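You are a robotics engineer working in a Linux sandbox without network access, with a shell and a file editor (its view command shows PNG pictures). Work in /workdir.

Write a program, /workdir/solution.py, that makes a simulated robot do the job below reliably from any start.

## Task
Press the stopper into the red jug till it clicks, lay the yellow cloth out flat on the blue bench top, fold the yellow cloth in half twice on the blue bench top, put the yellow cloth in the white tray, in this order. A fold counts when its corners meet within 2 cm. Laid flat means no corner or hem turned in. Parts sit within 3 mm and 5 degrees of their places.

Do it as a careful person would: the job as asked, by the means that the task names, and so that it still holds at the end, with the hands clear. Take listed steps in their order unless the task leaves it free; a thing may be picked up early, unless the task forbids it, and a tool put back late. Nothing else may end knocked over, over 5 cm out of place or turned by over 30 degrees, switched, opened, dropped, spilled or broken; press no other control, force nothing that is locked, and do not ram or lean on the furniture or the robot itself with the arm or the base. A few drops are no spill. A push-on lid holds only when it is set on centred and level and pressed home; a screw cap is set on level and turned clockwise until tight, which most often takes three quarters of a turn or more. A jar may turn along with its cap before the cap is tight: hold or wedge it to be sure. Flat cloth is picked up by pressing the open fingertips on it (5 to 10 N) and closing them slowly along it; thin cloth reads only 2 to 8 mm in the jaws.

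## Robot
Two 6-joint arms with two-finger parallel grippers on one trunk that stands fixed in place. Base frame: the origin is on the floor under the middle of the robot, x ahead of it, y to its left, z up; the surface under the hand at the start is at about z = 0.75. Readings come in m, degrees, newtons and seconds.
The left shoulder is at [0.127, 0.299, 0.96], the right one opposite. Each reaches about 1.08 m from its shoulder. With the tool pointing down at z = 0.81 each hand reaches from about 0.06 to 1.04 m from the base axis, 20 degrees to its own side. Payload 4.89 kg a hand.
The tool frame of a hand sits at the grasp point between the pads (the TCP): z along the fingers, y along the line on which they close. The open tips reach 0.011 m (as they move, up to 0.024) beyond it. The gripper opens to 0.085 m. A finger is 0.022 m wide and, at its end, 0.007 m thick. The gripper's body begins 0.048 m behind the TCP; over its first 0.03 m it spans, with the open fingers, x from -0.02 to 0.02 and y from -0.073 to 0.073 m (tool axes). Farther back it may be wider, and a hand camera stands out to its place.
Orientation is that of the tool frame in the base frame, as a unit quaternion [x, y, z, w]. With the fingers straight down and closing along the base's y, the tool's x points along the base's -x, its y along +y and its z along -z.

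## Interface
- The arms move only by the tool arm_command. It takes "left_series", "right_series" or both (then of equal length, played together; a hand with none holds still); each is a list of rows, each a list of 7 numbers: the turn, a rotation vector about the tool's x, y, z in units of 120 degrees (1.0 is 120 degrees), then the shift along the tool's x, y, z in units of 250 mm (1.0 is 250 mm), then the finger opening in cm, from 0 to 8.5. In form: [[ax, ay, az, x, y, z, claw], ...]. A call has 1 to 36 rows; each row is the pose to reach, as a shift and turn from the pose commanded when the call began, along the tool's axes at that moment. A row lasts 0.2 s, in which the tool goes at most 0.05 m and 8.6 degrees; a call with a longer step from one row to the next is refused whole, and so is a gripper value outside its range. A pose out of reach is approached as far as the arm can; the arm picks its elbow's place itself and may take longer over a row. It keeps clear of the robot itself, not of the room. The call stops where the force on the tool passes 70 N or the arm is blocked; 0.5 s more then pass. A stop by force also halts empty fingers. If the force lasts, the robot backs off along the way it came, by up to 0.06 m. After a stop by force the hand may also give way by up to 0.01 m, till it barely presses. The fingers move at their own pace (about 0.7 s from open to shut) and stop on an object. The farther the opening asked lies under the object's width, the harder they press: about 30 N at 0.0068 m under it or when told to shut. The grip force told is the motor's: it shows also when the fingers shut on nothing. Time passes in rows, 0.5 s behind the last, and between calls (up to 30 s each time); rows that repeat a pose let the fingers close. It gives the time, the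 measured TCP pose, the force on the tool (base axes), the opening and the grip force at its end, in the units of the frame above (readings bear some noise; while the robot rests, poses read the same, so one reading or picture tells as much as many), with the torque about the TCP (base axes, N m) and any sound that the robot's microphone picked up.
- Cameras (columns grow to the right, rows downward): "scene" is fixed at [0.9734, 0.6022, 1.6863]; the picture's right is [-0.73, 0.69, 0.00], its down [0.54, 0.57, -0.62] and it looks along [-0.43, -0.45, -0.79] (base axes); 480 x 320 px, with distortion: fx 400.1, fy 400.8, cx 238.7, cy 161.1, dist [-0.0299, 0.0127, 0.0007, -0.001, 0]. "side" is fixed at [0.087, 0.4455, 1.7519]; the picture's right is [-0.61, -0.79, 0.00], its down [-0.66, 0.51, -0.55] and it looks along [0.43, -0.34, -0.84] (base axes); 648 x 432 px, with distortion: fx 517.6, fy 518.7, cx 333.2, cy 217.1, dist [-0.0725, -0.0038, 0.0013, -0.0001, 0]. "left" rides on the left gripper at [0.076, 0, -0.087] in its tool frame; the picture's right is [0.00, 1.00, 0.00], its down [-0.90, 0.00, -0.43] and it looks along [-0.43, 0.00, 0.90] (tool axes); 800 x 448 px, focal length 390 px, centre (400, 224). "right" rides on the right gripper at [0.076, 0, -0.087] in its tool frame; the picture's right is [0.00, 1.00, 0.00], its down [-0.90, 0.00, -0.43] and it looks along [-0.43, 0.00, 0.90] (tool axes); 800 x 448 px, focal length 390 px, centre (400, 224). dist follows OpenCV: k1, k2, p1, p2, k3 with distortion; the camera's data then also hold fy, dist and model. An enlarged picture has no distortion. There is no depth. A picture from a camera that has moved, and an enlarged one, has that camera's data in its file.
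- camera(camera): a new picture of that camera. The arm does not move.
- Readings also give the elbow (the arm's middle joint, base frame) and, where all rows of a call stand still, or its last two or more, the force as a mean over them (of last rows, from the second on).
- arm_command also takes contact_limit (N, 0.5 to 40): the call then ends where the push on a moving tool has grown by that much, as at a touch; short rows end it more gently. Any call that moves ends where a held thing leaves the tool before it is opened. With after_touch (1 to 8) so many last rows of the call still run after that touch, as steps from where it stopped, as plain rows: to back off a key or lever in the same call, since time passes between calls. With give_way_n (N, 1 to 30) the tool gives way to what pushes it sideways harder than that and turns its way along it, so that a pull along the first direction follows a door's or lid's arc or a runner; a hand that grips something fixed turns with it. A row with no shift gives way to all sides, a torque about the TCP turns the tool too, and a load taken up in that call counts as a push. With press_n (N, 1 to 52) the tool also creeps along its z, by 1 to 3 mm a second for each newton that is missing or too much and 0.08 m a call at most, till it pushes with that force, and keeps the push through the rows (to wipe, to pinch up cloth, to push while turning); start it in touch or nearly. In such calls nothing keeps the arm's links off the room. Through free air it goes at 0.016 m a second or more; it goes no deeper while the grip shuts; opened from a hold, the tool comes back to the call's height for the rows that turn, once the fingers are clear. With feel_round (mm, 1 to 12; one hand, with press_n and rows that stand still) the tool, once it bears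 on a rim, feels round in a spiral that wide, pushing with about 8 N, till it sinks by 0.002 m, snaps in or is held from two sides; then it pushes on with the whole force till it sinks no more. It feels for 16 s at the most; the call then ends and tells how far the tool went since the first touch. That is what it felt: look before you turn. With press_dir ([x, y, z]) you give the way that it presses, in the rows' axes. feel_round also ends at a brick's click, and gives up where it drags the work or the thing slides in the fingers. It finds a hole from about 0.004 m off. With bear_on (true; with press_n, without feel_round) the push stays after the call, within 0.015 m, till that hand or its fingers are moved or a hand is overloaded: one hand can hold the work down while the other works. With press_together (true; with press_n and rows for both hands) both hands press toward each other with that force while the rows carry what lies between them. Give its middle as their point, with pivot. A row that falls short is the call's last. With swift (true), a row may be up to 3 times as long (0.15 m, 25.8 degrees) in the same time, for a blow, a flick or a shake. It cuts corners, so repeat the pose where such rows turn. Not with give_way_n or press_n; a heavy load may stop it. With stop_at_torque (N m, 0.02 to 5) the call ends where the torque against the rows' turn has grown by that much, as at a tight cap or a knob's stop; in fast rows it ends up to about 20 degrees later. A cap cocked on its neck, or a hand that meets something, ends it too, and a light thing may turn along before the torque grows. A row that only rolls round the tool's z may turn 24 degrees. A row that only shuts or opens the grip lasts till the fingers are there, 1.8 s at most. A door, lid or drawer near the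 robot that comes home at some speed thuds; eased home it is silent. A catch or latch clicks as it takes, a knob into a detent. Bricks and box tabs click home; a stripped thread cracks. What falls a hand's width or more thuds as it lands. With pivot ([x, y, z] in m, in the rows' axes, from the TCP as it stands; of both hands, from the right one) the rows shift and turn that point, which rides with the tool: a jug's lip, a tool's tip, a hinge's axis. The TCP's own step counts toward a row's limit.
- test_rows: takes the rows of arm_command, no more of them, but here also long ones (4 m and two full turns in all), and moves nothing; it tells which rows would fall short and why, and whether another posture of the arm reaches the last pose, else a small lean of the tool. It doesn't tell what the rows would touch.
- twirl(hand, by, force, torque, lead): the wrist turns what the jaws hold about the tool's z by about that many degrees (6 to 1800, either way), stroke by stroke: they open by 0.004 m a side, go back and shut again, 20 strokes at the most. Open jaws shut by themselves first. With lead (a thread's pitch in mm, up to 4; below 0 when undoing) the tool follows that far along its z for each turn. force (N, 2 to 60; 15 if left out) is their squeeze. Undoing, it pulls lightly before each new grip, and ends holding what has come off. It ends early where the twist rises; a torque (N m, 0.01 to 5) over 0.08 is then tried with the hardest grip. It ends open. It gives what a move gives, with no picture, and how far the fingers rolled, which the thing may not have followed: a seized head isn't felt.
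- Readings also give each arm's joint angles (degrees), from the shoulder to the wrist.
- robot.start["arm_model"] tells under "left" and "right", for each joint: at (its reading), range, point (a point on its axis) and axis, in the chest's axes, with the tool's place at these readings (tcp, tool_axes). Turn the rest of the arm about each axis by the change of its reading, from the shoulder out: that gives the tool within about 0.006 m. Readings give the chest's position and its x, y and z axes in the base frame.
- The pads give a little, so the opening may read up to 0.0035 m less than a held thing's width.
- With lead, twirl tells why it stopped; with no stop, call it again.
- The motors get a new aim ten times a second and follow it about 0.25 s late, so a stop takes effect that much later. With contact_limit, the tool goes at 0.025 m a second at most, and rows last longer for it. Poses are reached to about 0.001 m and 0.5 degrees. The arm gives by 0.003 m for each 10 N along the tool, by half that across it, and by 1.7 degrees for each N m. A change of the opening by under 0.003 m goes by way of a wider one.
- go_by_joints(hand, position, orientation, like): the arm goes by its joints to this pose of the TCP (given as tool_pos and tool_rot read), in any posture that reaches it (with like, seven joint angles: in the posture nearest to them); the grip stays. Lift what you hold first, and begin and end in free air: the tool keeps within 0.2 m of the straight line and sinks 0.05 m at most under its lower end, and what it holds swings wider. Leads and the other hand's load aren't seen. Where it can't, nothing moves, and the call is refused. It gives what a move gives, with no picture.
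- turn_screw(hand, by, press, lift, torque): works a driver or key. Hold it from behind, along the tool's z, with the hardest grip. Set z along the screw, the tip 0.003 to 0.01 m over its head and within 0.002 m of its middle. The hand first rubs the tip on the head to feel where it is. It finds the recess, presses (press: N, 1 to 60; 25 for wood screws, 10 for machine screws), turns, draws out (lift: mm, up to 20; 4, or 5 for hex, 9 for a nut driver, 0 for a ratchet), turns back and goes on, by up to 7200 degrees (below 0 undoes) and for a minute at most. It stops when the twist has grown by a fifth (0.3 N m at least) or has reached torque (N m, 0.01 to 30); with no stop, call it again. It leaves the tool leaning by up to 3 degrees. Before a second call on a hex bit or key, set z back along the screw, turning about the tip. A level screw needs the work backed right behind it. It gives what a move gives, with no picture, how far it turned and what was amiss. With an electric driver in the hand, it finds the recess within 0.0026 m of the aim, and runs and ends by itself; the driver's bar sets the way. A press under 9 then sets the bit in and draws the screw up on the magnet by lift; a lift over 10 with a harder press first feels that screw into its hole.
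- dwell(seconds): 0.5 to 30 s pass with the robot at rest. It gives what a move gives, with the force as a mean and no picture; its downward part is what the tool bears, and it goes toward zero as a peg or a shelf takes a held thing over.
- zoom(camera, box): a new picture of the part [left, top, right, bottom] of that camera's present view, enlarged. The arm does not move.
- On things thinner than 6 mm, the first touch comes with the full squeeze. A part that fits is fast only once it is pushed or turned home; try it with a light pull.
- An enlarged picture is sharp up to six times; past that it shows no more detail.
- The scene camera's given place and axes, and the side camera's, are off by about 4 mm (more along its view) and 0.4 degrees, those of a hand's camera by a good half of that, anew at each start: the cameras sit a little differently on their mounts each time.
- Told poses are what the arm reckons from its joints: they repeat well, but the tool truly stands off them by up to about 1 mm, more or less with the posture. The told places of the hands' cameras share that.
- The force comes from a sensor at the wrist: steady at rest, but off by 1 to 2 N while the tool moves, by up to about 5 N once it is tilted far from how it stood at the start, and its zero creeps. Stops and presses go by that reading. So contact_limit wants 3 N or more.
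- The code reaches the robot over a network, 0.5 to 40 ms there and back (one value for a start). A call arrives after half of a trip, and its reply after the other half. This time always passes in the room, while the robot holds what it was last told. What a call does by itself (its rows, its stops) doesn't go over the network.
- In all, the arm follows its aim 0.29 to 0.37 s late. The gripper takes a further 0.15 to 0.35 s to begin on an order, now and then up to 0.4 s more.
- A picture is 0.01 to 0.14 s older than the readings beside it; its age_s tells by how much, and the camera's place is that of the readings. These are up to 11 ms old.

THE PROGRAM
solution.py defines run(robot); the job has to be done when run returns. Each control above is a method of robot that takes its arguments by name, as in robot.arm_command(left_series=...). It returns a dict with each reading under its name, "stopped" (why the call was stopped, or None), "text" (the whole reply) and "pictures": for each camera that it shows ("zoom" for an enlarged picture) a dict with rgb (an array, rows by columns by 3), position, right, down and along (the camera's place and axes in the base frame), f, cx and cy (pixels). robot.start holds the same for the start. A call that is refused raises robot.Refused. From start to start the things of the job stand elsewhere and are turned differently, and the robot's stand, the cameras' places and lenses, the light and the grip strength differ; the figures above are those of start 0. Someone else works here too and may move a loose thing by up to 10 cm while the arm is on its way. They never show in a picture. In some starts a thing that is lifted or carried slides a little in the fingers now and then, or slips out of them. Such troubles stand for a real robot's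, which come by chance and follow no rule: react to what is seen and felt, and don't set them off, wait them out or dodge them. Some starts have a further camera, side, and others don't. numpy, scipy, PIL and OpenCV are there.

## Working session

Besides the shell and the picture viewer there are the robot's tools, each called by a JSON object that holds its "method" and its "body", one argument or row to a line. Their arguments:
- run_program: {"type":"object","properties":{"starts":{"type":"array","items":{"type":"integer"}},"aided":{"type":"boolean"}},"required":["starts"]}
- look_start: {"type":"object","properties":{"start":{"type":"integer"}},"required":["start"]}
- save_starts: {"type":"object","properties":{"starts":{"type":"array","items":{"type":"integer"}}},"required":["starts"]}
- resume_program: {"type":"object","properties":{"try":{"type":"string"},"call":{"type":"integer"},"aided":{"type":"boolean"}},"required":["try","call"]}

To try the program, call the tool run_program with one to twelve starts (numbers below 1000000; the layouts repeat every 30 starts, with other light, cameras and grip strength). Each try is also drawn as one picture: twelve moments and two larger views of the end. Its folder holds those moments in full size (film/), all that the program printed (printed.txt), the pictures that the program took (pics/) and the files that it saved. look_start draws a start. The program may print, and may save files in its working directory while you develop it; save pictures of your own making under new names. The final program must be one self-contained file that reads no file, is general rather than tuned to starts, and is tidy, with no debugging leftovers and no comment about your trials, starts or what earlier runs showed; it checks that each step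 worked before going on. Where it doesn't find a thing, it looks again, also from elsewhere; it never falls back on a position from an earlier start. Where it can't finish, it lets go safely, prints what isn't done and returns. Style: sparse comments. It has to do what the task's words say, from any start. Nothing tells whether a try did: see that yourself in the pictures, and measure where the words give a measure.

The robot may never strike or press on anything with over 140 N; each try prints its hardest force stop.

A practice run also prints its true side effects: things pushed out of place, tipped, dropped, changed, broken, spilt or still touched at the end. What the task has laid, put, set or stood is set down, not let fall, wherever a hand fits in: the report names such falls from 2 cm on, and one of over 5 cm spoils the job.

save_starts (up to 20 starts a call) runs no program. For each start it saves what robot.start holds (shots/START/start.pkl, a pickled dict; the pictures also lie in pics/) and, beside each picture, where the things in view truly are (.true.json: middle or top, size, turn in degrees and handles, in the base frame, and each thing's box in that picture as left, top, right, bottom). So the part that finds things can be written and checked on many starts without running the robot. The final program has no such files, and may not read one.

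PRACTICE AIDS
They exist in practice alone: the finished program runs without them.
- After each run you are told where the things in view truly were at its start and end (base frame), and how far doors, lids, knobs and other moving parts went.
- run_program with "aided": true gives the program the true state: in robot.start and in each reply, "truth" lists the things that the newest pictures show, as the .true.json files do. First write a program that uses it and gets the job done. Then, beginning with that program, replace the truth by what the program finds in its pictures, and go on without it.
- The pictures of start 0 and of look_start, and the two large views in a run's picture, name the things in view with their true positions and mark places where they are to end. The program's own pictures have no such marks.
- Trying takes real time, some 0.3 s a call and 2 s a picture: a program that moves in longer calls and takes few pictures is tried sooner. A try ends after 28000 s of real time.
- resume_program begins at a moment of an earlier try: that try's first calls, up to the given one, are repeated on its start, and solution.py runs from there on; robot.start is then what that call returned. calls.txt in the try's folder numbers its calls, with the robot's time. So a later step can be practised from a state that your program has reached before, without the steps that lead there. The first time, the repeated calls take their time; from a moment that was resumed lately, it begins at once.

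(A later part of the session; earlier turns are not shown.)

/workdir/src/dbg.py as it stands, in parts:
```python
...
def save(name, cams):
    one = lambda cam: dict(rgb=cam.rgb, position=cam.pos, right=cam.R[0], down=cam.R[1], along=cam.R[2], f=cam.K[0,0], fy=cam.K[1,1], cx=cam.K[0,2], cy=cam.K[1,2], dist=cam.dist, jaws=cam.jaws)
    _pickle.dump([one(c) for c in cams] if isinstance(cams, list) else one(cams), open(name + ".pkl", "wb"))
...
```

{"method": "run_program", "body": {
  "starts": [136,137,138,139,140,141],
  "aided": false
}}

```text
start 136: the program ran to its end; ended at 488 s after 262 calls; force stops 0; side effects: none; picture: runs/111_start136/film.png
truly, at the start (base frame, m): small red jug middle [0.525, 0.279, 0.842], turned 145.0 degrees; small black stopper middle [0.503, 0.413, 0.77], turned 169.0 degrees; yellow cloth middle [0.703, 0.271, 0.769], its own corners [[0.608, 0.301, 0.773], [0.67, 0.209, 0.751], [0.713, 0.127, 0.751], [0.728, 0.355, 0.751]], 33% lying open; blue bench top top [0.725, -0.02, 0.75], turned -90.0 degrees; tray top [0.595, -0.34, 0.754], turned -90.0 degrees; white tray middle [0.595, -0.34, 0.766], turned -90.0 degrees
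truly, at the end (base frame, m): small red jug middle [0.524, 0.278, 0.842], turned 145.0 degrees; small black stopper middle [0.514, 0.285, 0.931], turned 168.0 degrees; yellow cloth middle [0.596, -0.339, 0.757], its own corners [[0.512, -0.418, 0.758], [0.515, -0.411, 0.755], [0.512, -0.412, 0.756], [0.513, -0.413, 0.756]], 26% lying open; blue bench top top [0.725, -0.02, 0.75], turned -90.0 degrees; tray top [0.595, -0.34, 0.754], turned -90.0 degrees; white tray middle [0.595, -0.34, 0.766], turned -90.0 degrees
Done.

start 137: the program ran to its end; ended at 485 s after 266 calls; force stops 0; side effects: none; picture: runs/111_start137/film.png
truly, at the start (base frame, m): small red jug middle [0.593, 0.063, 0.842], turned -152.0 degrees; small black stopper middle [0.642, 0.365, 0.77], turned 130.0 degrees; yellow cloth middle [0.825, 0.196, 0.771], its own corners [[0.734, 0.172, 0.772], [0.835, 0.097, 0.751], [0.791, 0.121, 0.788], [0.788, 0.278, 0.75]], 22% lying open; blue bench top top [0.825, -0.07, 0.75], turned -90.0 degrees; tray top [0.695, -0.39, 0.754], turned -90.0 degrees
truly, at the end (base frame, m): small red jug middle [0.593, 0.062, 0.842], turned -151.0 degrees; small black stopper middle [0.583, 0.057, 0.931], turned 123.0 degrees; yellow cloth middle [0.698, -0.39, 0.757], its own corners [[0.622, -0.311, 0.755], [0.618, -0.311, 0.755], [0.615, -0.311, 0.757], [0.619, -0.315, 0.759]], 27% lying open; blue bench top top [0.825, -0.07, 0.75], turned -90.0 degrees; tray top [0.695, -0.39, 0.754], turned -90.0 degrees; white tray middle [0.695, -0.39, 0.766], turned -90.0 degrees
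Done.

start 138: the program ran to its end; ended at 489 s after 265 calls; force stops 0; side effects: none; picture: runs/111_start138/film.png
truly, at the start (base frame, m): small red jug middle [0.64, 0.224, 0.842], turned -153.0 degrees; small black stopper middle [0.708, 0.438, 0.77], turned 81.0 degrees; yellow cloth middle [0.849, 0.342, 0.77], its own corners [[0.754, 0.339, 0.775], [0.835, 0.229, 0.757], [0.815, 0.272, 0.757], [0.84, 0.452, 0.751]], 25% lying open; blue bench top top [0.825, 0.03, 0.75], turned -90.0 degrees; tray top [0.695, -0.29, 0.754], turned -90.0 degrees
truly, at the end (base frame, m): small red jug middle [0.641, 0.224, 0.842], turned -152.0 degrees; small black stopper middle [0.631, 0.218, 0.931], turned 80.0 degrees; yellow cloth middle [0.702, -0.293, 0.757], its own corners [[0.617, -0.364, 0.755], [0.62, -0.362, 0.755], [0.621, -0.37, 0.762], [0.618, -0.368, 0.756]], 26% lying open; blue bench top top [0.825, 0.03, 0.75], turned -90.0 degrees; tray top [0.695, -0.29, 0.754], turned -90.0 degrees; white tray middle [0.695, -0.29, 0.766], turned -90.0 degrees
Done.

start 139: the program ran to its end; ended at 1196 s after 587 calls; force stops 0; side effects: none; picture: runs/111_start139/film.png
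truly, at the start (base frame, m): small red jug middle [0.427, 0.024, 0.842], turned -112.0 degrees; small black stopper middle [0.42, 0.237, 0.77], turned -11.0 degrees; yellow cloth middle [0.637, 0.179, 0.768], its own corners [[0.521, 0.219, 0.76], [0.586, 0.091, 0.751], [0.636, 0.052, 0.752], [0.662, 0.251, 0.751]], 32% lying open; blue bench top top [0.675, -0.07, 0.75], turned -90.0 degrees; tray top [0.545, -0.39, 0.754], turned -90.0 degrees; white tray middle [0.545, -0.39, 0.766], turned -90.0 degrees
truly, at the end (base frame, m): small red jug middle [0.427, 0.025, 0.842], turned -112.0 degrees; small black stopper middle [0.423, 0.015, 0.931], turned -11.0 degrees; yellow cloth middle [0.551, -0.388, 0.757], its own corners [[0.467, -0.315, 0.756], [0.467, -0.322, 0.758], [0.471, -0.311, 0.755], [0.469, -0.314, 0.755]], 26% lying open; blue bench top top [0.675, -0.07, 0.75], turned -90.0 degrees; tray top [0.545, -0.39, 0.754], turned -90.0 degrees; white tray middle [0.545, -0.39, 0.766], turned -90.0 degrees; yellow dust cap middle [0.482, 0.82, 0.758], turned -90.0 degrees; yellow dust cap middle [0.41, 0.82, 0.758], turned -90.0 degrees
Done.

start 140: the program ran to its end; ended at 434 s after 233 calls; force stops 0; side effects: none; picture: runs/111_start140/film.png
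truly, at the start (base frame, m): small red jug middle [0.624, 0.325, 0.842], turned -104.0 degrees; small black stopper middle [0.569, 0.443, 0.77], turned 169.0 degrees; yellow cloth middle [0.847, 0.359, 0.769], its own corners [[0.748, 0.396, 0.759], [0.822, 0.29, 0.751], [0.834, 0.232, 0.752], [0.895, 0.393, 0.751]], 30% lying open; blue bench top top [0.825, 0.03, 0.75], turned -90.0 degrees; tray top [0.695, -0.29, 0.754], turned -90.0 degrees
truly, at the end (base frame, m): small red jug middle [0.625, 0.326, 0.842], turned -104.0 degrees; small black stopper middle [0.622, 0.314, 0.931], turned 166.0 degrees; yellow cloth middle [0.693, -0.284, 0.757], its own corners [[0.615, -0.206, 0.755], [0.614, -0.211, 0.761], [0.613, -0.204, 0.756], [0.612, -0.205, 0.756]], 26% lying open; blue bench top top [0.825, 0.03, 0.75], turned -90.0 degrees; tray top [0.695, -0.29, 0.754], turned -90.0 degrees; white tray middle [0.695, -0.29, 0.766], turned -90.0 degrees
Done.

start 141: the program ran to its end; ended at 546 s after 280 calls; force stops 0; side effects: none; picture: runs/111_start141/film.png
truly, at the start (base frame, m): small red jug middle [0.533, 0.198, 0.842], turned 8.0 degrees; small black stopper middle [0.697, 0.394, 0.77], turned 121.0 degrees; yellow cloth middle [0.81, 0.225, 0.77], its own corners [[0.727, 0.273, 0.76], [0.728, 0.157, 0.767], [0.799, 0.073, 0.753], [0.86, 0.32, 0.751]], 32% lying open; blue bench top top [0.775, -0.02, 0.75], turned -90.0 degrees; tray top [0.645, -0.34, 0.754], turned -90.0 degrees; white tray middle [0.645, -0.34, 0.766], turned -90.0 degrees
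truly, at the end (base frame, m): small red jug middle [0.533, 0.199, 0.842], turned 8.0 degrees; small black stopper middle [0.545, 0.201, 0.931], turned 124.0 degrees; yellow cloth middle [0.648, -0.348, 0.757], its own corners [[0.573, -0.431, 0.756], [0.575, -0.431, 0.756], [0.574, -0.432, 0.755], [0.574, -0.424, 0.766]], 26% lying open; blue bench top top [0.775, -0.02, 0.75], turned -90.0 degrees; tray top [0.645, -0.34, 0.754], turned -90.0 degrees; white tray middle [0.645, -0.34, 0.766], turned -90.0 degrees
Done.
```

```bash
cd /workdir && cmp solution.py tidy_c16.py && wc -l solution.py
```

```text
1591 solution.py
```

{"method": "run_program", "body": {
  "starts": [142,143,144,145]
}}

```text
start 142: the program ran to its end; ended at 472 s after 249 calls; force stops 0; side effects: none; picture: runs/112_start142/film.png
truly, at the start (base frame, m): small red jug middle [0.431, 0.36, 0.842], turned 59.0 degrees; small black stopper middle [0.537, 0.191, 0.77], turned -97.0 degrees; yellow cloth middle [0.748, 0.214, 0.767], its own corners [[0.657, 0.236, 0.771], [0.72, 0.131, 0.751], [0.815, 0.075, 0.751], [0.759, 0.301, 0.751]], 36% lying open; blue bench top top [0.725, -0.02, 0.75], turned -90.0 degrees; tray top [0.595, -0.34, 0.754], turned -90.0 degrees; white tray middle [0.595, -0.34, 0.766], turned -90.0 degrees
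truly, at the end (base frame, m): small red jug middle [0.429, 0.361, 0.842], turned 59.0 degrees; small black stopper middle [0.435, 0.371, 0.931], turned -99.0 degrees; yellow cloth middle [0.609, -0.343, 0.757], its own corners [[0.525, -0.421, 0.758], [0.532, -0.415, 0.755], [0.525, -0.419, 0.765], [0.527, -0.417, 0.758]], 26% lying open; blue bench top top [0.725, -0.02, 0.75], turned -90.0 degrees; tray top [0.595, -0.34, 0.754], turned -90.0 degrees; white tray middle [0.595, -0.34, 0.766], turned -90.0 degrees
Done.

start 143: the program ran to its end; ended at 483 s after 253 calls; force stops 0; side effects: none; picture: runs/112_start143/film.png
truly, at the start (base frame, m): small red jug middle [0.616, 0.256, 0.842], turned 102.0 degrees; small black stopper middle [0.545, 0.423, 0.77], turned -47.0 degrees; yellow cloth middle [0.773, 0.261, 0.77], its own corners [[0.675, 0.286, 0.754], [0.728, 0.163, 0.751], [0.763, 0.218, 0.782], [0.804, 0.327, 0.751]], 29% lying open; blue bench top top [0.825, -0.02, 0.75], turned -90.0 degrees; tray top [0.695, -0.34, 0.754], turned -90.0 degrees
truly, at the end (base frame, m): small red jug middle [0.616, 0.256, 0.842], turned 102.0 degrees; small black stopper middle [0.614, 0.268, 0.931], turned -47.0 degrees; yellow cloth middle [0.694, -0.349, 0.757], its own corners [[0.616, -0.428, 0.755], [0.617, -0.424, 0.754], [0.613, -0.428, 0.762], [0.611, -0.426, 0.755]], 26% lying open; blue bench top top [0.825, -0.02, 0.75], turned -90.0 degrees; tray top [0.695, -0.34, 0.754], turned -90.0 degrees; white tray middle [0.695, -0.34, 0.766], turned -90.0 degrees
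Done.

start 144: the program ran to its end; ended at 83 s after 49 calls; force stops 0; side effects: none; picture: runs/112_start144/film.png
truly, at the start (base frame, m): small red jug middle [0.6, 0.306, 0.842], turned -81.0 degrees; small black stopper middle [0.761, 0.243, 0.77], turned 82.0 degrees; yellow cloth middle [0.92, 0.163, 0.77], its own corners [[0.827, 0.172, 0.764], [0.917, 0.072, 0.751], [0.946, 0.047, 0.757], [0.944, 0.283, 0.751]], 27% lying open; blue bench top top [0.875, -0.12, 0.75], turned -90.0 degrees; tray top [0.745, -0.44, 0.754], turned -90.0 degrees
truly, at the end (base frame, m): small red jug middle [0.6, 0.306, 0.842], turned -81.0 degrees; small black stopper middle [0.705, 0.288, 0.77], turned 84.0 degrees; yellow cloth middle [0.92, 0.163, 0.77], its own corners [[0.827, 0.172, 0.764], [0.917, 0.072, 0.751], [0.946, 0.047, 0.757], [0.944, 0.283, 0.751]], 27% lying open; blue bench top top [0.875, -0.12, 0.75], turned -90.0 degrees; tray top [0.745, -0.44, 0.754], turned -90.0 degrees; white tray middle [0.745, -0.44, 0.766], turned -90.0 degrees
Stopped: the stopper could not be picked up
Not done: the stopper is not pressed home; the cloth is not laid flat; the cloth is not folded twice; the cloth is not in the tray

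start 145: the program ran to its end; ended at 370 s after 213 calls; force stops 0; side effects: none; picture: runs/112_start145/film.png
truly, at the start (base frame, m): small red jug middle [0.495, 0.152, 0.842], turned 112.0 degrees; small black stopper middle [0.495, 0.462, 0.77], turned -51.0 degrees; yellow cloth middle [0.688, 0.252, 0.772], its own corners [[0.634, 0.32, 0.769], [0.659, 0.182, 0.751], [0.656, 0.17, 0.756], [0.714, 0.343, 0.751]], 24% lying open; blue bench top top [0.675, -0.02, 0.75], turned -90.0 degrees; tray top [0.545, -0.34, 0.754], turned -90.0 degrees
truly, at the end (base frame, m): small red jug middle [0.495, 0.153, 0.842], turned 112.0 degrees; small black stopper middle [0.491, 0.164, 0.931], turned -49.0 degrees; yellow cloth middle [0.555, -0.341, 0.757], its own corners [[0.473, -0.261, 0.756], [0.476, -0.266, 0.755], [0.475, -0.261, 0.759], [0.474, -0.26, 0.757]], 26% lying open; blue bench top top [0.675, -0.02, 0.75], turned -90.0 degrees; tray top [0.545, -0.34, 0.754], turned -90.0 degrees; white tray middle [0.545, -0.34, 0.766], turned -90.0 degrees
Done.
```

```bash
cd /workdir && cat runs/112_start144/printed.txt; cut -c1-220 runs/112_start144/calls.txt; ls runs/112_start144/pics | head -80; grep -n "could not be picked up" solution.py; ls src
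```

```text
Stopped: the stopper could not be picked up
Not done: the stopper is not pressed home; the cloth is not laid flat; the cloth is not folded twice; the cloth is not in the tray
1 2.2 s arm_command
2 2.2 s camera
3 2.3 s camera
4 6.7 s arm_command
5 6.7 s camera
6 12.8 s arm_command
7 12.8 s camera
8 15.8 s arm_command
9 15.8 s camera
10 17.4 s arm_command
11 18.9 s arm_command
12 20.8 s arm_command
13 22.1 s arm_command
14 22.1 s camera
15 26.0 s arm_command
16 26.0 s camera
17 26.0 s camera
18 28.5 s arm_command
19 28.5 s camera
20 28.6 s camera
21 34.4 s arm_command
22 34.4 s camera
23 39.5 s arm_command
24 39.5 s camera
25 39.5 s camera
26 42.0 s arm_command
27 42.0 s camera
28 42.1 s camera
29 47.9 s arm_command
30 47.9 s camera
31 52.9 s arm_command
32 53.0 s camera
33 53.0 s camera
34 55.5 s arm_command
35 55.5 s camera
36 55.5 s camera
37 61.3 s arm_command
38 61.4 s camera
39 66.4 s arm_command
40 66.4 s camera
41 66.5 s camera
42 69.0 s arm_command
43 69.0 s camera
44 69.0 s camera
45 74.8 s arm_command
46 74.8 s camera
47 76.0 s arm_command
48 77.1 s arm_command
49 82.9 s arm_command
000_left.json
000_left.png
000_right.json
000_right.png
000_scene.json
000_scene.png
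000_side.json
000_side.png
002_left.json
002_left.png
003_right.json
003_right.png
006_left.json
006_left.png
009_left.json
009_left.png
011_left.json
011_left.png
017_left.json
017_left.png
020_left.json
020_left.png
021_right.json
021_right.png
023_left.json
023_left.png
024_right.json
024_right.png
027_left.json
027_left.png
030_left.json
030_left.png
031_right.json
031_right.png
033_left.json
033_left.png
034_right.json
034_right.png
037_left.json
037_left.png
040_left.json
040_left.png
041_right.json
041_right.png
043_left.json
043_left.png
044_right.json
044_right.png
047_left.json
047_left.png
050_left.json
050_left.png
051_right.json
051_right.png
053_left.json
053_left.png
054_right.json
054_right.png
057_left.json
057_left.png
788:        raise Failed("the stopper could not be picked up")
arm.py
base.py
body.py
cloth.py
cloth_old.py
dbg.py
e1.py
e10.py
e11.py
e12.py
e13.py
e14.py
e15.py
e16.py
e17.py
e18.py
e19.py
e2.py
e20.py
e21.py
e22.py
e23.py
e3.py
e4.py
e4_f2.py
e4h.py
e5.py
e6.py
e7.py
e8.py
e9.py
flat.py
fold.py
fold_old.py
jug.py
see.py
shape.py
```

View /workdir/runs/112_start144/film.png

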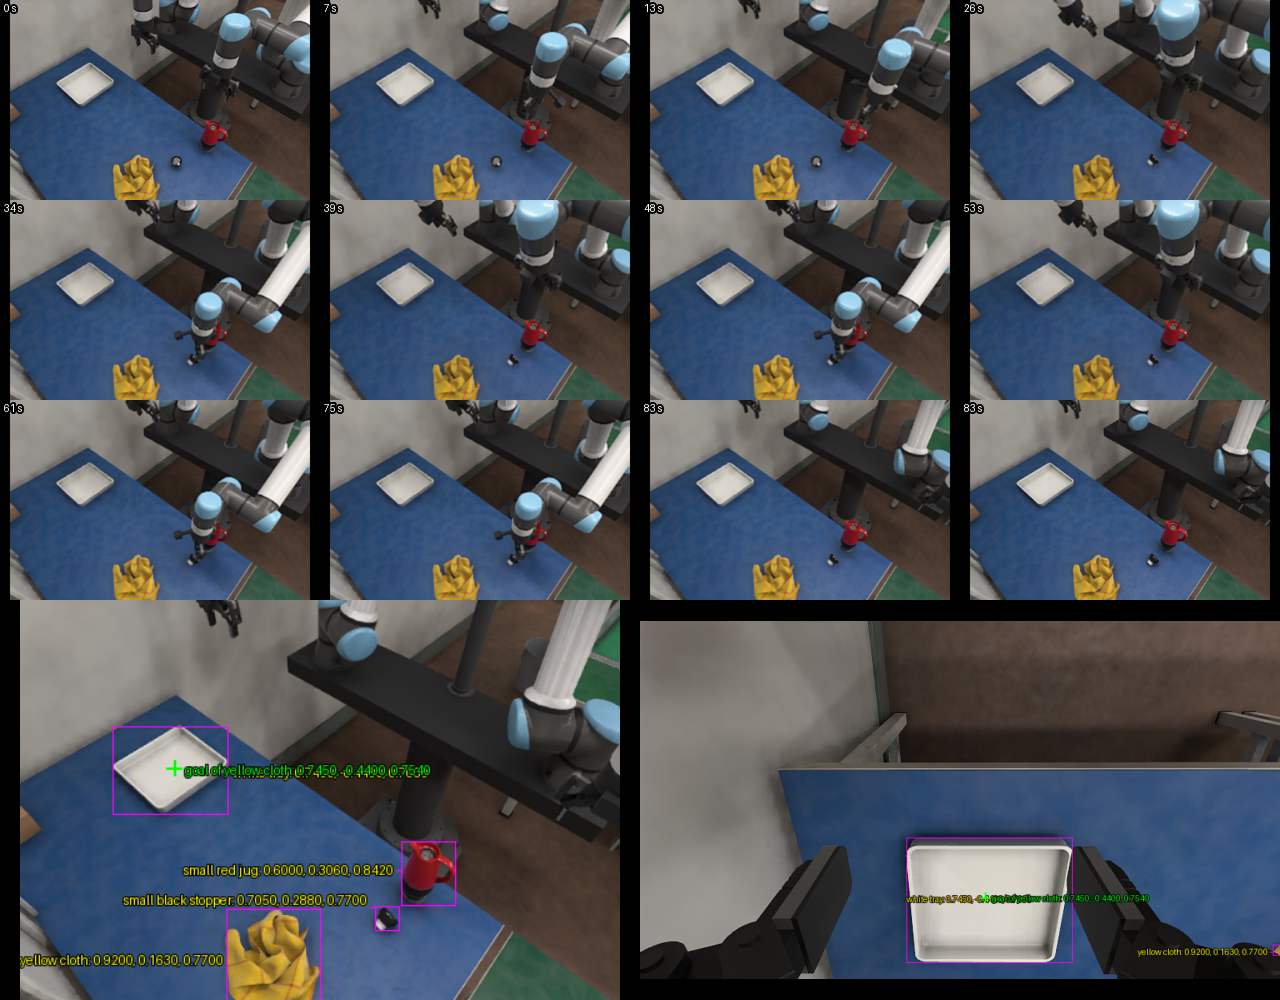

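```bash
cd /workdir && cat src/jug.py
```

```text
class Bench(Body):
    """Finds the things on the bench."""

    def __init__(self, robot):
        super().__init__(robot)
        self.views = []
        self.lens_error = np.zeros(2)

    def aside(self, hand):
        y = 0.5 if hand == "left" else max(self.bench[0, 1] + 0.15, -0.48)
        return np.array([0.46, y, JUG_TOP + 0.11]), (0, 0, 0), 8.5

    def survey(self, ahead=0.64, left=0.0):
        goals = {"left": (np.array([ahead, 0.27 + left, 1.2]), (0, -22), None),
                 "right": (np.array([ahead, -0.14 + min(left, 0) / 2, 1.2]), (0, -22), 8.5)}
        self.travel({h: (self.within_reach(h, p, a), a, c) for h, (p, a, c) in goals.items()})
        self.views = [self.look(h) for h in HANDS]
        return self.views

    def search(self, find, what):
        """Looks from one place after another till find makes something of the pictures."""
        for place in (None, (0.64, 0), (0.52, 0.13), (0.76, 0.1), (0.52, -0.12), (0.76, -0.1)):
            try:
                views = self.views if place is None else self.survey(*place)
            except Unsafe:
                continue
            for cam in views:
                found = find(cam)
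                if found is not None:
                    return found
        raise Failed(f"the {what} was not found")

    def overview(self):
        first = [Cam(self.robot.start["pictures"][h], 8.5) for h in HANDS]
        self.bench = self.search(lambda cam: find_bench(first + self.views), "blue bench top")
        self.bench[1, 0] = max(self.bench[1, 0], self.bench[0, 0] + BENCH_DEPTH)

        def tray(cam):
            found = find_tray(cam, self.bench)
            return found if found is not None and found[1].min() > 0.08 else None

        self.tray = self.search(tray, "white tray")


class JugWork(Bench):
    HAND = "left"

    def __init__(self, robot):
        super().__init__(robot)
        self.stoppered = False
        self.home = None

    def free_yaw(self, xy, z, claw, prefer=0.0):
        """The yaw nearest to the preferred one that leaves the most room at this place."""
        arm, options = self.arms[self.HAND], []
        for yaw in np.arange(-135, 136, 15.0):
            q = self.solve(self.HAND, at(xy, z), yaw)
            if q is not None:
                options.append((min(self.room(arm.spheres(q, claw)), 0.035) - 0.00005 * abs(yaw - prefer), yaw))
        if not options:
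            raise Failed("the stopper is out of reach")
        return max(options)[1]

    def seen_at(self, xy):
        return xy - turned(self.lens_error, self.attitude(self.HAND)[0])

    def neck_from(self, xy, yaw):
        """Looks down on the jug: the picture and the neck's place in it. Notes whether the stopper sits there."""
        self.travel({self.HAND: (at(xy, JUG_TOP + 0.08), yaw, 8.5), "right": self.aside("right")})
        cam = self.look(self.HAND)
        mouth = find_mouth(cam, xy)
        knob, score = find_knob(cam, xy)
        self.stoppered = mouth is None and score > 0.55
        self.log("neck", mouth, knob, score)
        return cam, knob if self.stoppered else mouth

    def locate_jug(self):
        """Looks at the neck from two opposite sides, which also tells how the camera sits."""
        def red(_):
            return max(filter(None, (find_red(cam, self.bench) for cam in self.views)), key=lambda f: f[1], default=None)

        for yaw in (-90, -90, -60, -120, -75):
            guess = self.search(red, "red jug")[0]
            self.views, self.jug, self.handle = [], guess, None
            first, neck = self.neck_from(guess, yaw)
            if neck is not None and norm(neck - guess) > 0.035:
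                first, neck = self.neck_from(neck, yaw)
            if neck is None:
                continue
            second, again = self.neck_from(2 * neck - self.pos(self.HAND)[:2], yaw + 180)
            if again is not None and norm(again - neck) < 0.016:
                self.jug = (neck + again) / 2
                self.lens_error = turned((neck - again) / 2, -yaw)
                self.handle = find_handle([first, second], self.jug)
                return
        raise Failed("the jug's mouth was not found")

    def check_jug(self):
        """Ends above the jug, lined up with its handle, and sure of where it stands."""
        for _ in range(3):
            if self.handle is not None:
                neck = self.neck_from(self.jug, wrap(self.handle, 180))[1]
                if neck is not None and norm(self.seen_at(neck) - self.jug) < 0.008:
                    self.jug = self.seen_at(neck)
                    return
            self.views = []
            self.locate_jug()
        raise Failed("the jug was not found again")

    def stopper_in_view(self, cam):
        xy, score = find_stopper(cam, self.bench.mean(0), (self.bench[1] - self.bench[0]) / 2, self.bench)
        return xy if score > 0.82 and (self.jug is None or norm(xy - self.jug) > 0.05) else None

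    def take_stopper(self, xy):
        hand, grip_z = self.HAND, BENCH_Z + STOPPER_H + 0.001
        for _ in range(6):
            if xy is None:
                self.views = []
                xy = self.search(self.stopper_in_view, "stopper")
            yaw = self.free_yaw(xy, grip_z, 7.5, self.attitude(hand)[0])
            self.travel({hand: (at(xy, BENCH_Z + 0.12), yaw, 7.5)})
            found, score = find_stopper(self.look(hand), xy, 0.12, self.bench)
            if score < 0.8:
                xy = None
                continue
            moved, xy = norm(found - xy) > 0.02, self.seen_at(found)
            if moved:
                continue
            self.go({hand: (at(xy, grip_z + 0.04),)}, {hand: (at(xy, grip_z),), "step": 0.014})
            self.move(hand, claw=3.8)
            if abs(self.gap(hand) - 2 * STOPPER_R) < 0.005:
                return
            self.go({hand: (None, None, 7.5)}, {hand: (at(xy, BENCH_Z + 0.12),)})
        raise Failed("the stopper could not be picked up")

    def set_stopper(self):
        """Sets the held stopper into the mouth; False if it was lost on the way."""
        hand = self.HAND
        seat = self.pos(hand)[2] - BENCH_Z + MOUTH_Z - 0.004
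        self.move(hand, at(self.pos(hand), seat + 0.08))
        for _ in range(5):
            if self.gap(hand) > 2 * STOPPER_R - 0.006:
                self.move(hand, at(self.jug, seat + 0.08), rest=1, near="jug")
            if self.gap(hand) < 2 * STOPPER_R - 0.006:
                return False
            mouth = find_mouth(self.look(hand), self.jug)
            self.log("mouth", None if mouth is None else self.seen_at(mouth) - self.jug)
            if mouth is None:
                self.views = []
                self.jug, self.handle = self.search(lambda cam: find_red(cam, self.bench), "red jug")[0], None
                continue
            off, self.jug = norm(self.seen_at(mouth) - self.jug), self.seen_at(mouth)
            if off > 0.008:
                self.handle = None
            if off < 0.003:
                break
        else:
            raise Failed("the jug's mouth was not found")
        self.move(hand, at(self.jug, seat + 0.022), rest=1, near="jug")
        self.move(hand, at(self.jug, seat - 0.018), step=0.003, contact_limit=4, near="jug")
        self.log("touch", self.pos(hand)[2] - seat)
        if self.pos(hand)[2] > seat + 0.007:
            self.move(hand, rows=3, press_n=8, feel_round=4, near="jug")
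        self.move(hand, claw=6.5, near="jug")
        self.move(hand, at(self.jug, JUG_TOP + 0.08), near="jug")
        return True

    def push_stopper(self):
        """Presses on the stopper with the shut fingertips; True if it has clicked home."""
        hand = self.HAND
        self.move(hand, at(self.jug, JUG_TOP + 0.045), None, 0.0, rest=3, near="jug")
        self.move(hand, at(self.jug, JUG_TOP + 0.018), step=0.004, contact_limit=4, near="jug")
        if self.force(hand)[2] > 1 or self.now["stopped"]:
            self.move(hand, rows=5, press_n=25, near="jug")
        home = abs(self.pos(hand)[2] - JUG_TOP - 0.025) < 0.0015
        self.log("top", self.pos(hand)[2], self.clicked)
        self.move(hand, at(self.jug, JUG_TOP + 0.08), near="jug")
        return self.clicked or home

    def stopper_jug(self):
        xy = self.search(self.stopper_in_view, "stopper")
        self.locate_jug()
        for _ in range(5):
            if not self.stoppered:
                self.take_stopper(xy)
                xy, self.clicked = None, False
                self.set_stopper()
            self.check_jug()
            if self.stoppered and self.push_stopper():
                return
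        raise Failed("the stopper did not click home")

    def carry_jug(self, way, yaw):
        """Carries the jug in short legs and sets it down early if it slides in the fingers, before its foot can drag far."""
        hand, gap, z = self.HAND, self.gap(self.HAND), self.pos(self.HAND)[2]
        track = self.plan([{hand: (at(self.jug, z + 0.015),)}] + [{hand: (at(xy, z + 0.015), yaw)} for xy in way], 0.013, 4)[hand]
        if not self.safe({hand: track}, "jug"):
            way = []
        for i in range(0, len(track) if way else 0, 2):
            if self.play({hand: track[i:i + 2]})["stopped"] or abs(self.gap(hand) - gap) > 0.0012:
                self.log("REP jug slid", gap, self.gap(hand))
                self.play({hand: [track[i]]})
                break
        self.move(hand, at(self.pos(hand), z - 0.004), step=0.003, contact_limit=4, near="jug")
        self.log("jug down", self.pos(hand)[2] - z)

    def shift_jug(self, goal, handle=None):
        """Moves the jug along the bench's front edge till it is seen to stand at the goal."""
        hand = self.HAND
        for _ in range(10):
            self.check_jug()
            self.home = self.home or (self.jug, self.handle)
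            turn = 0 if handle is None else wrap(handle - self.handle)
            if norm(self.jug - goal) < 0.015 and abs(turn) < 12:
                return
            lane = np.array([self.bench[0, 0] + 0.085, min(self.jug[1], goal[1])])
            lane[0] = min(lane[0], max(self.jug[0], goal[0]))
            yaw = self.attitude(hand)[0]
            self.move(hand, at(self.jug, BENCH_Z + 0.175), None, WIDE, step=0.025, near="jug", rest=1)
            self.move(hand, claw=3.0, near="jug")
            self.carry_jug([lane, goal] if abs(self.jug[1] - goal[1]) > 0.05 else [goal], yaw + turn)
            self.jug, self.handle = self.pos(hand)[:2], self.handle + self.attitude(hand)[0] - yaw
            self.move(hand, claw=WIDE, near="jug")
            self.move(hand, at(self.jug, JUG_TOP + 0.08), near="jug")
        raise Failed("the jug could not be moved")

    def park_jug(self):
        self.shift_jug(np.array([self.bench[0, 0] + 0.065, self.bench[1, 1] - 0.07]))

    def return_jug(self):
        if self.home:
            self.shift_jug(*self.home)
```

```bash
cd /workdir && python3 -c "
from PIL import Image
n=['011_left','017_left','020_left','023_left','027_left','030_left']
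W=Image.new('RGB',(1600,1344))
for i,k in enumerate(n):
    W.paste(Image.open(f'runs/112_start144/pics/{k}.png').convert('RGB'),((i%2)*800,(i//2)*448))
W.save('/tmp/m144.png')"; cat runs/112_start144/pics/027_left.json
```

```text
{"position": [0.7455, 0.2309, 0.9571], "right": [-0.7083, -0.7059, 0.0008], "down": [-0.6365, 0.6392, 0.4317], "along": [-0.3053, 0.3053, -0.902], "f": 389.8, "cx": 400.0, "cy": 224.0, "age_s": 0.047}
```

View /tmp/m144.png

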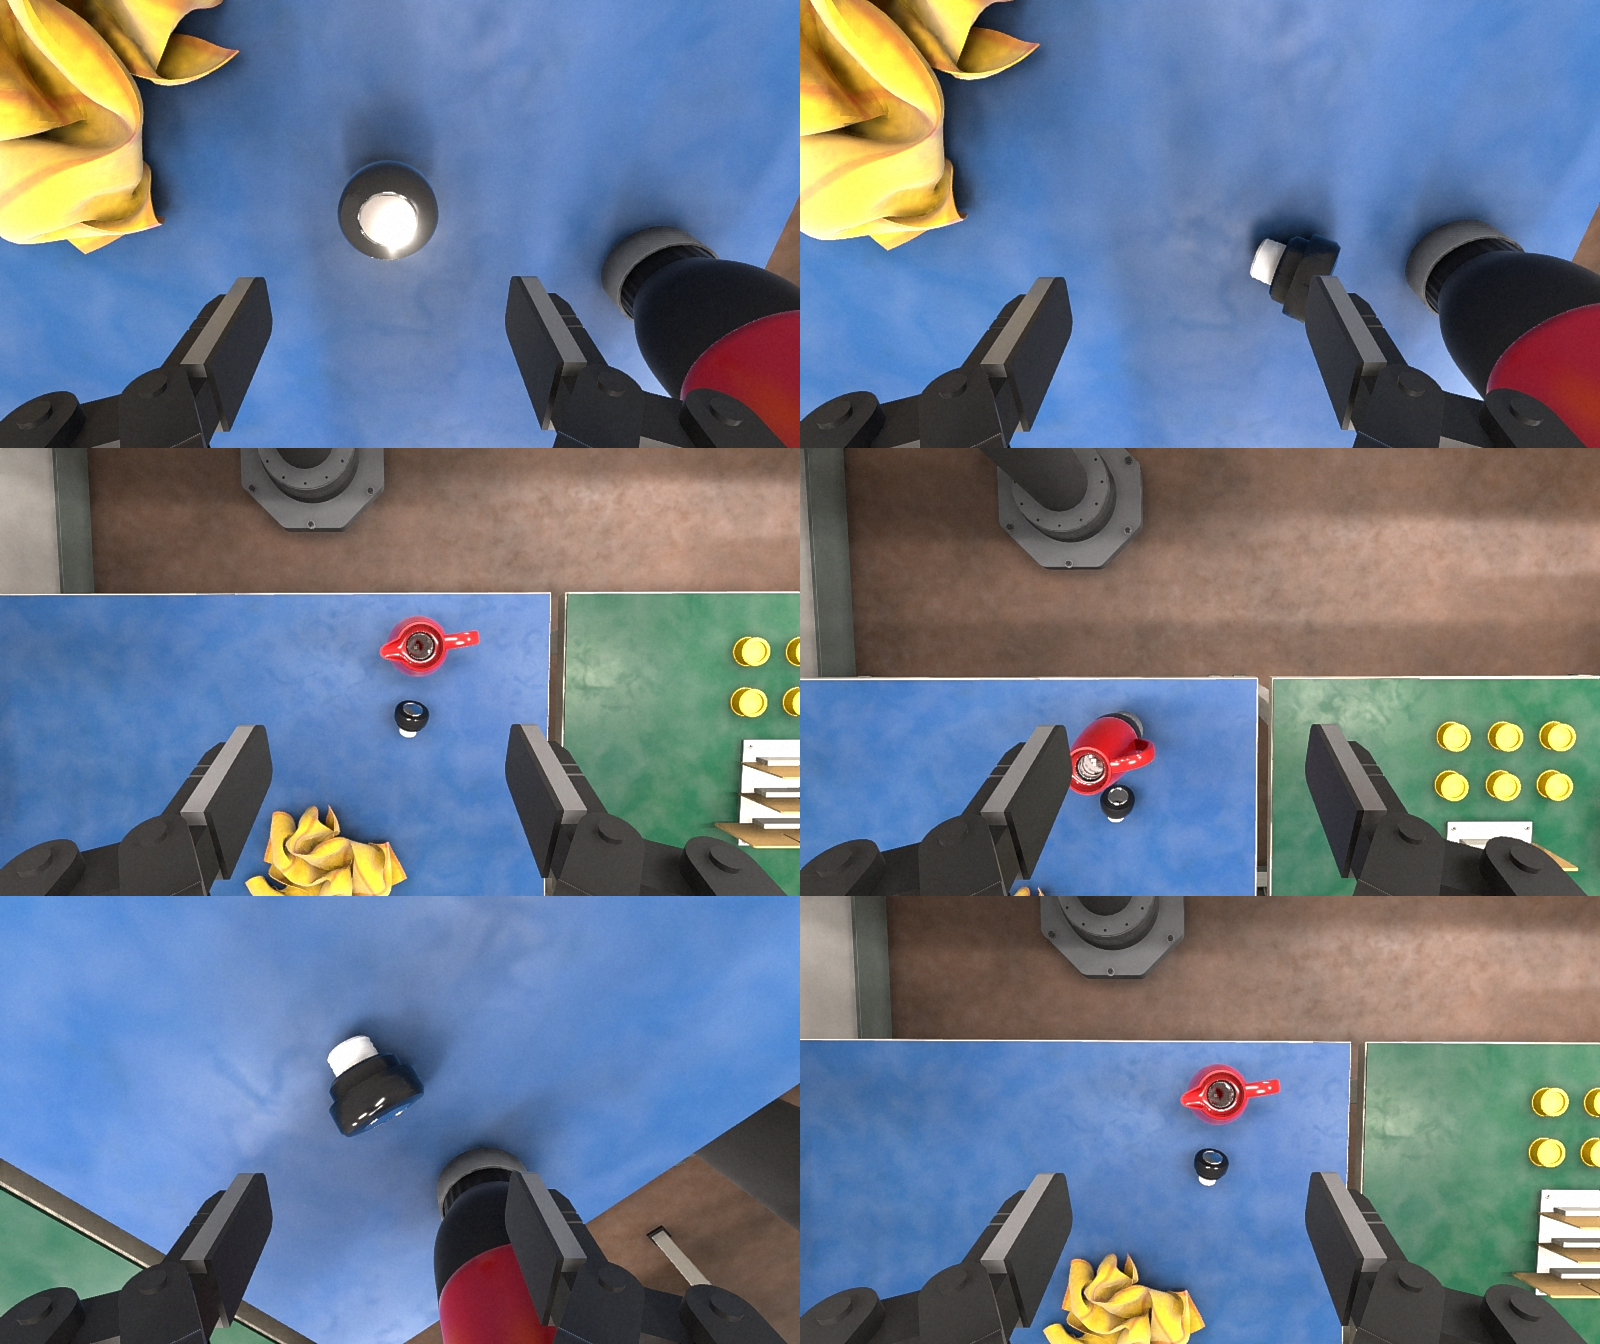

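```bash
cd /workdir && ls runs/112_start144; cat mk.sh; cat src/base.py | head -70; grep -n "def " src/see.py; sed -n '/^def find_stopper/,/^def find_red/p' src/see.py | head -90; cat src/dbg.py | head -40; cat src/e2.py
```

```text
calls.txt
film
film.png
pics
printed.txt
solution.py
cd /workdir; cat src/base.py src/see.py src/shape.py src/arm.py src/body.py src/jug.py src/cloth.py src/flat.py src/fold.py "$@" > solution.py; python3 -m py_compile solution.py; date
from collections import namedtuple

import numpy as np
import cv2
from scipy import ndimage
from scipy.spatial.transform import Rotation

HANDS = ("left", "right")
UP = np.array([0.0, 0.0, 1.0])


def unit(v):
    v = np.asarray(v, float)
    return v / max(np.linalg.norm(v), 1e-12)


def down(yaw=0.0, pitch=0.0, roll=0.0):
    """Fingers down; at yaw 0 they close along y. Pitch leans the tips ahead, roll leans them left."""
    return Rotation.from_euler("YXZ", [-pitch, roll, yaw], degrees=True) * Rotation.from_quat([0, 1, 0, 0])


def angles(rot):
    pitch, roll, yaw = (rot * down().inv()).as_euler("YXZ", degrees=True)
    return np.array([yaw, -pitch, roll])


def heading(deg):
    return np.array([np.cos(np.radians(deg)), np.sin(np.radians(deg))])


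def turned(v, deg):
    return np.asarray(v) @ np.array([heading(deg), heading(deg + 90)])


def bearing(v):
    return float(np.degrees(np.arctan2(v[1], v[0])))


def wrap(deg, period=360):
    return (deg + period / 2) % period - period / 2


def at(xy, z):
    return np.array([xy[0], xy[1], z], float)


def norm(v):
    return np.linalg.norm(v, axis=-1)


def blueness(rgb):
    r, g, b = np.moveaxis(rgb, -1, 0)
    return (b - np.maximum(r, 0.75 * g)) / (rgb.max(-1) + 8)


def white_balance(pic):
    """Gains that take out a hand camera's colour cast, judged by the grey of the open fingers."""
    grey = np.r_[pic["rgb"][310:370, 215:245], pic["rgb"][310:370, 555:585]].mean((0, 1))
    return np.clip(np.array([0.975, 1.0, 1.075]) * grey[1] / grey, 0.8, 1.25)


class Cam:
    def __init__(self, pic, jaws=None, gains=1.0):
        self.jaws = jaws
        self.rgb = np.clip(pic["rgb"] * gains + 0.5, 0, 255).astype(np.uint8)
        self.pos = np.array(pic["position"], float)
        self.R = np.array([pic["right"], pic["down"], pic["along"]], float)
        self.K = np.array([[pic["f"], 0, pic["cx"]], [0, pic.get("fy") or pic["f"], pic["cy"]], [0, 0, 1.0]])
        dist = pic.get("dist")
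        self.dist = np.zeros(5) if dist is None else np.array(dist, float)
15:    def __init__(self, cams, middle, half, res, z=BENCH_Z):
36:    def place(self, cell):
39:    def cell(self, xy):
42:    def ring(self, values, inner, outer):
51:    def peak(self, score):
57:def largest(mask):
62:def opened(mask, cells):
67:def inside(xy, box, margin=0.0):
71:def find_bench(cams):
87:def find_tray(cam, bench):
105:def find_red(cam, bench):
111:def find_mouth(cam, near, reach=0.13):
123:def find_knob(cam, near, reach=0.13):
137:def find_stopper(cam, near, reach, bench):
153:def find_handle(cams, axis):
def find_stopper(cam, near, reach, bench):
    """Where a colourless disc of the stopper's size stands out, and how clearly."""
    score = 0
    for half, res in ((np.asarray(reach) + 0.04, 0.002), (0.04, 0.0005)):
        m = Map(cam, near, half, res, BENCH_Z + 0.034)
        level = np.median(np.r_[m.blue[m.seen & (m.blue > 0.35)], 0.8])
        colour = np.maximum(m.blue / level, np.maximum(m.red, m.yellow) / 0.3)
        colour = np.clip((colour - 0.4) / 0.4, 0, 1) * np.clip(m.light / 45, 0, 1)
        if res > 0.001:
            contrast = m.ring(colour, STOPPER_R + 0.005, STOPPER_R + 0.013) - m.ring(colour, 0, STOPPER_R - 0.002)
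            near, score = m.peak(np.where(inside(m.xy, bench), contrast, -1))
        else:
            near, _ = m.peak(m.ring(colour, STOPPER_R, STOPPER_R + 0.003) - m.ring(colour, STOPPER_R - 0.003, STOPPER_R))
    return near, score


def find_handle(cams, axis):
    """The bearing of the jug's handle, from views on opposite sides."""
    turns = np.arange(0, 360, 2.0)
    total = np.zeros(len(turns))
    for radius, z, weight in ((0.036, 0.175, 1), (0.042, 0.172, 1), (0.05, 0.168, 2), (0.056, 0.162, 2)):
        maps = [Map(c, axis, 0.07, 0.001, BENCH_Z + z) for c in cams]
        red = np.min([np.clip(m.red / 0.4, 0, 1) for m in maps], 0)
        line = ndimage.map_coordinates(red, maps[0].cell(axis + radius * heading(turns).T).T, order=1)
        total += weight * line + (np.roll(line, len(turns) // 2) * 0.5 if weight == 1 else 0)
    return float(turns[ndimage.gaussian_filter1d(total, 5, mode="wrap").argmax()])

import time as _time, pickle as _pickle, json as _json
_T0 = _time.time()
def truth(reply, name):
    for x in reply.get("truth") or []:
        if x["name"] == name: return x
def save(name, cams):
    one = lambda cam: dict(rgb=cam.rgb, position=cam.pos, right=cam.R[0], down=cam.R[1], along=cam.R[2], f=cam.K[0,0], fy=cam.K[1,1], cx=cam.K[0,2], cy=cam.K[1,2], dist=cam.dist, jaws=cam.jaws)
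    _pickle.dump([one(c) for c in cams] if isinstance(cams, list) else one(cams), open(name + ".pkl", "wb"))
np.set_printoptions(precision=4, suppress=True, linewidth=200)
def _log(self, *a):
    with open("log.txt", "a") as f:
        print(f"[{self.now['time']:.1f} {_time.time()-_T0:.0f}s c{self.ncall}]", *a, file=f)
Body.log = _log
Body.ncall = 0
_call = Body.call
def _call2(self, name, **args):
    r = _call(self, name, **args)
    self.ncall += 1
    extra = [l for l in r["text"].split("\n") if not l.startswith(("left_", "right_", "chest", "time", "left joints", "right joints"))]
    with open("log.txt", "a") as f:
        if name == "test_rows": pass
        elif name in ("camera", "zoom"):
            print(f"      c{self.ncall} {name} {args}", file=f)
        else:
            hs = [h for h in HANDS if h + "_series" in args]
            print(f"      c{self.ncall} t{r['time']:.1f}", {k: v for k, v in args.items() if "series" not in k}, *[f"{h[0]}:{len(args[h+'_series'])} p{self.pos(h)} a{angles(self.rot(h)).round(0)} f{self.force(h)} g{self.gap(h)} {r[h+'_gripper_force']}" for h in hs], [e[:170] for e in extra] or "", file=f)
    if r.get("truth"):
        with open("truth.jsonl", "a") as f: print(_json.dumps(dict(call=self.ncall, name=name, truth=r["truth"])), file=f)
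    return r
Body.call = _call2
def guarded(f):
    def run(robot):
        import traceback
        try: f(robot)
        except Exception:
            open("log.txt", "a").write(traceback.format_exc()); print("EXC")
    return run
def resumed(robot, layout):
    st = _pickle.load(open(f"/workdir/shots/{layout}/start.pkl", "rb"))

Body.why = None
run = guarded(run)
```

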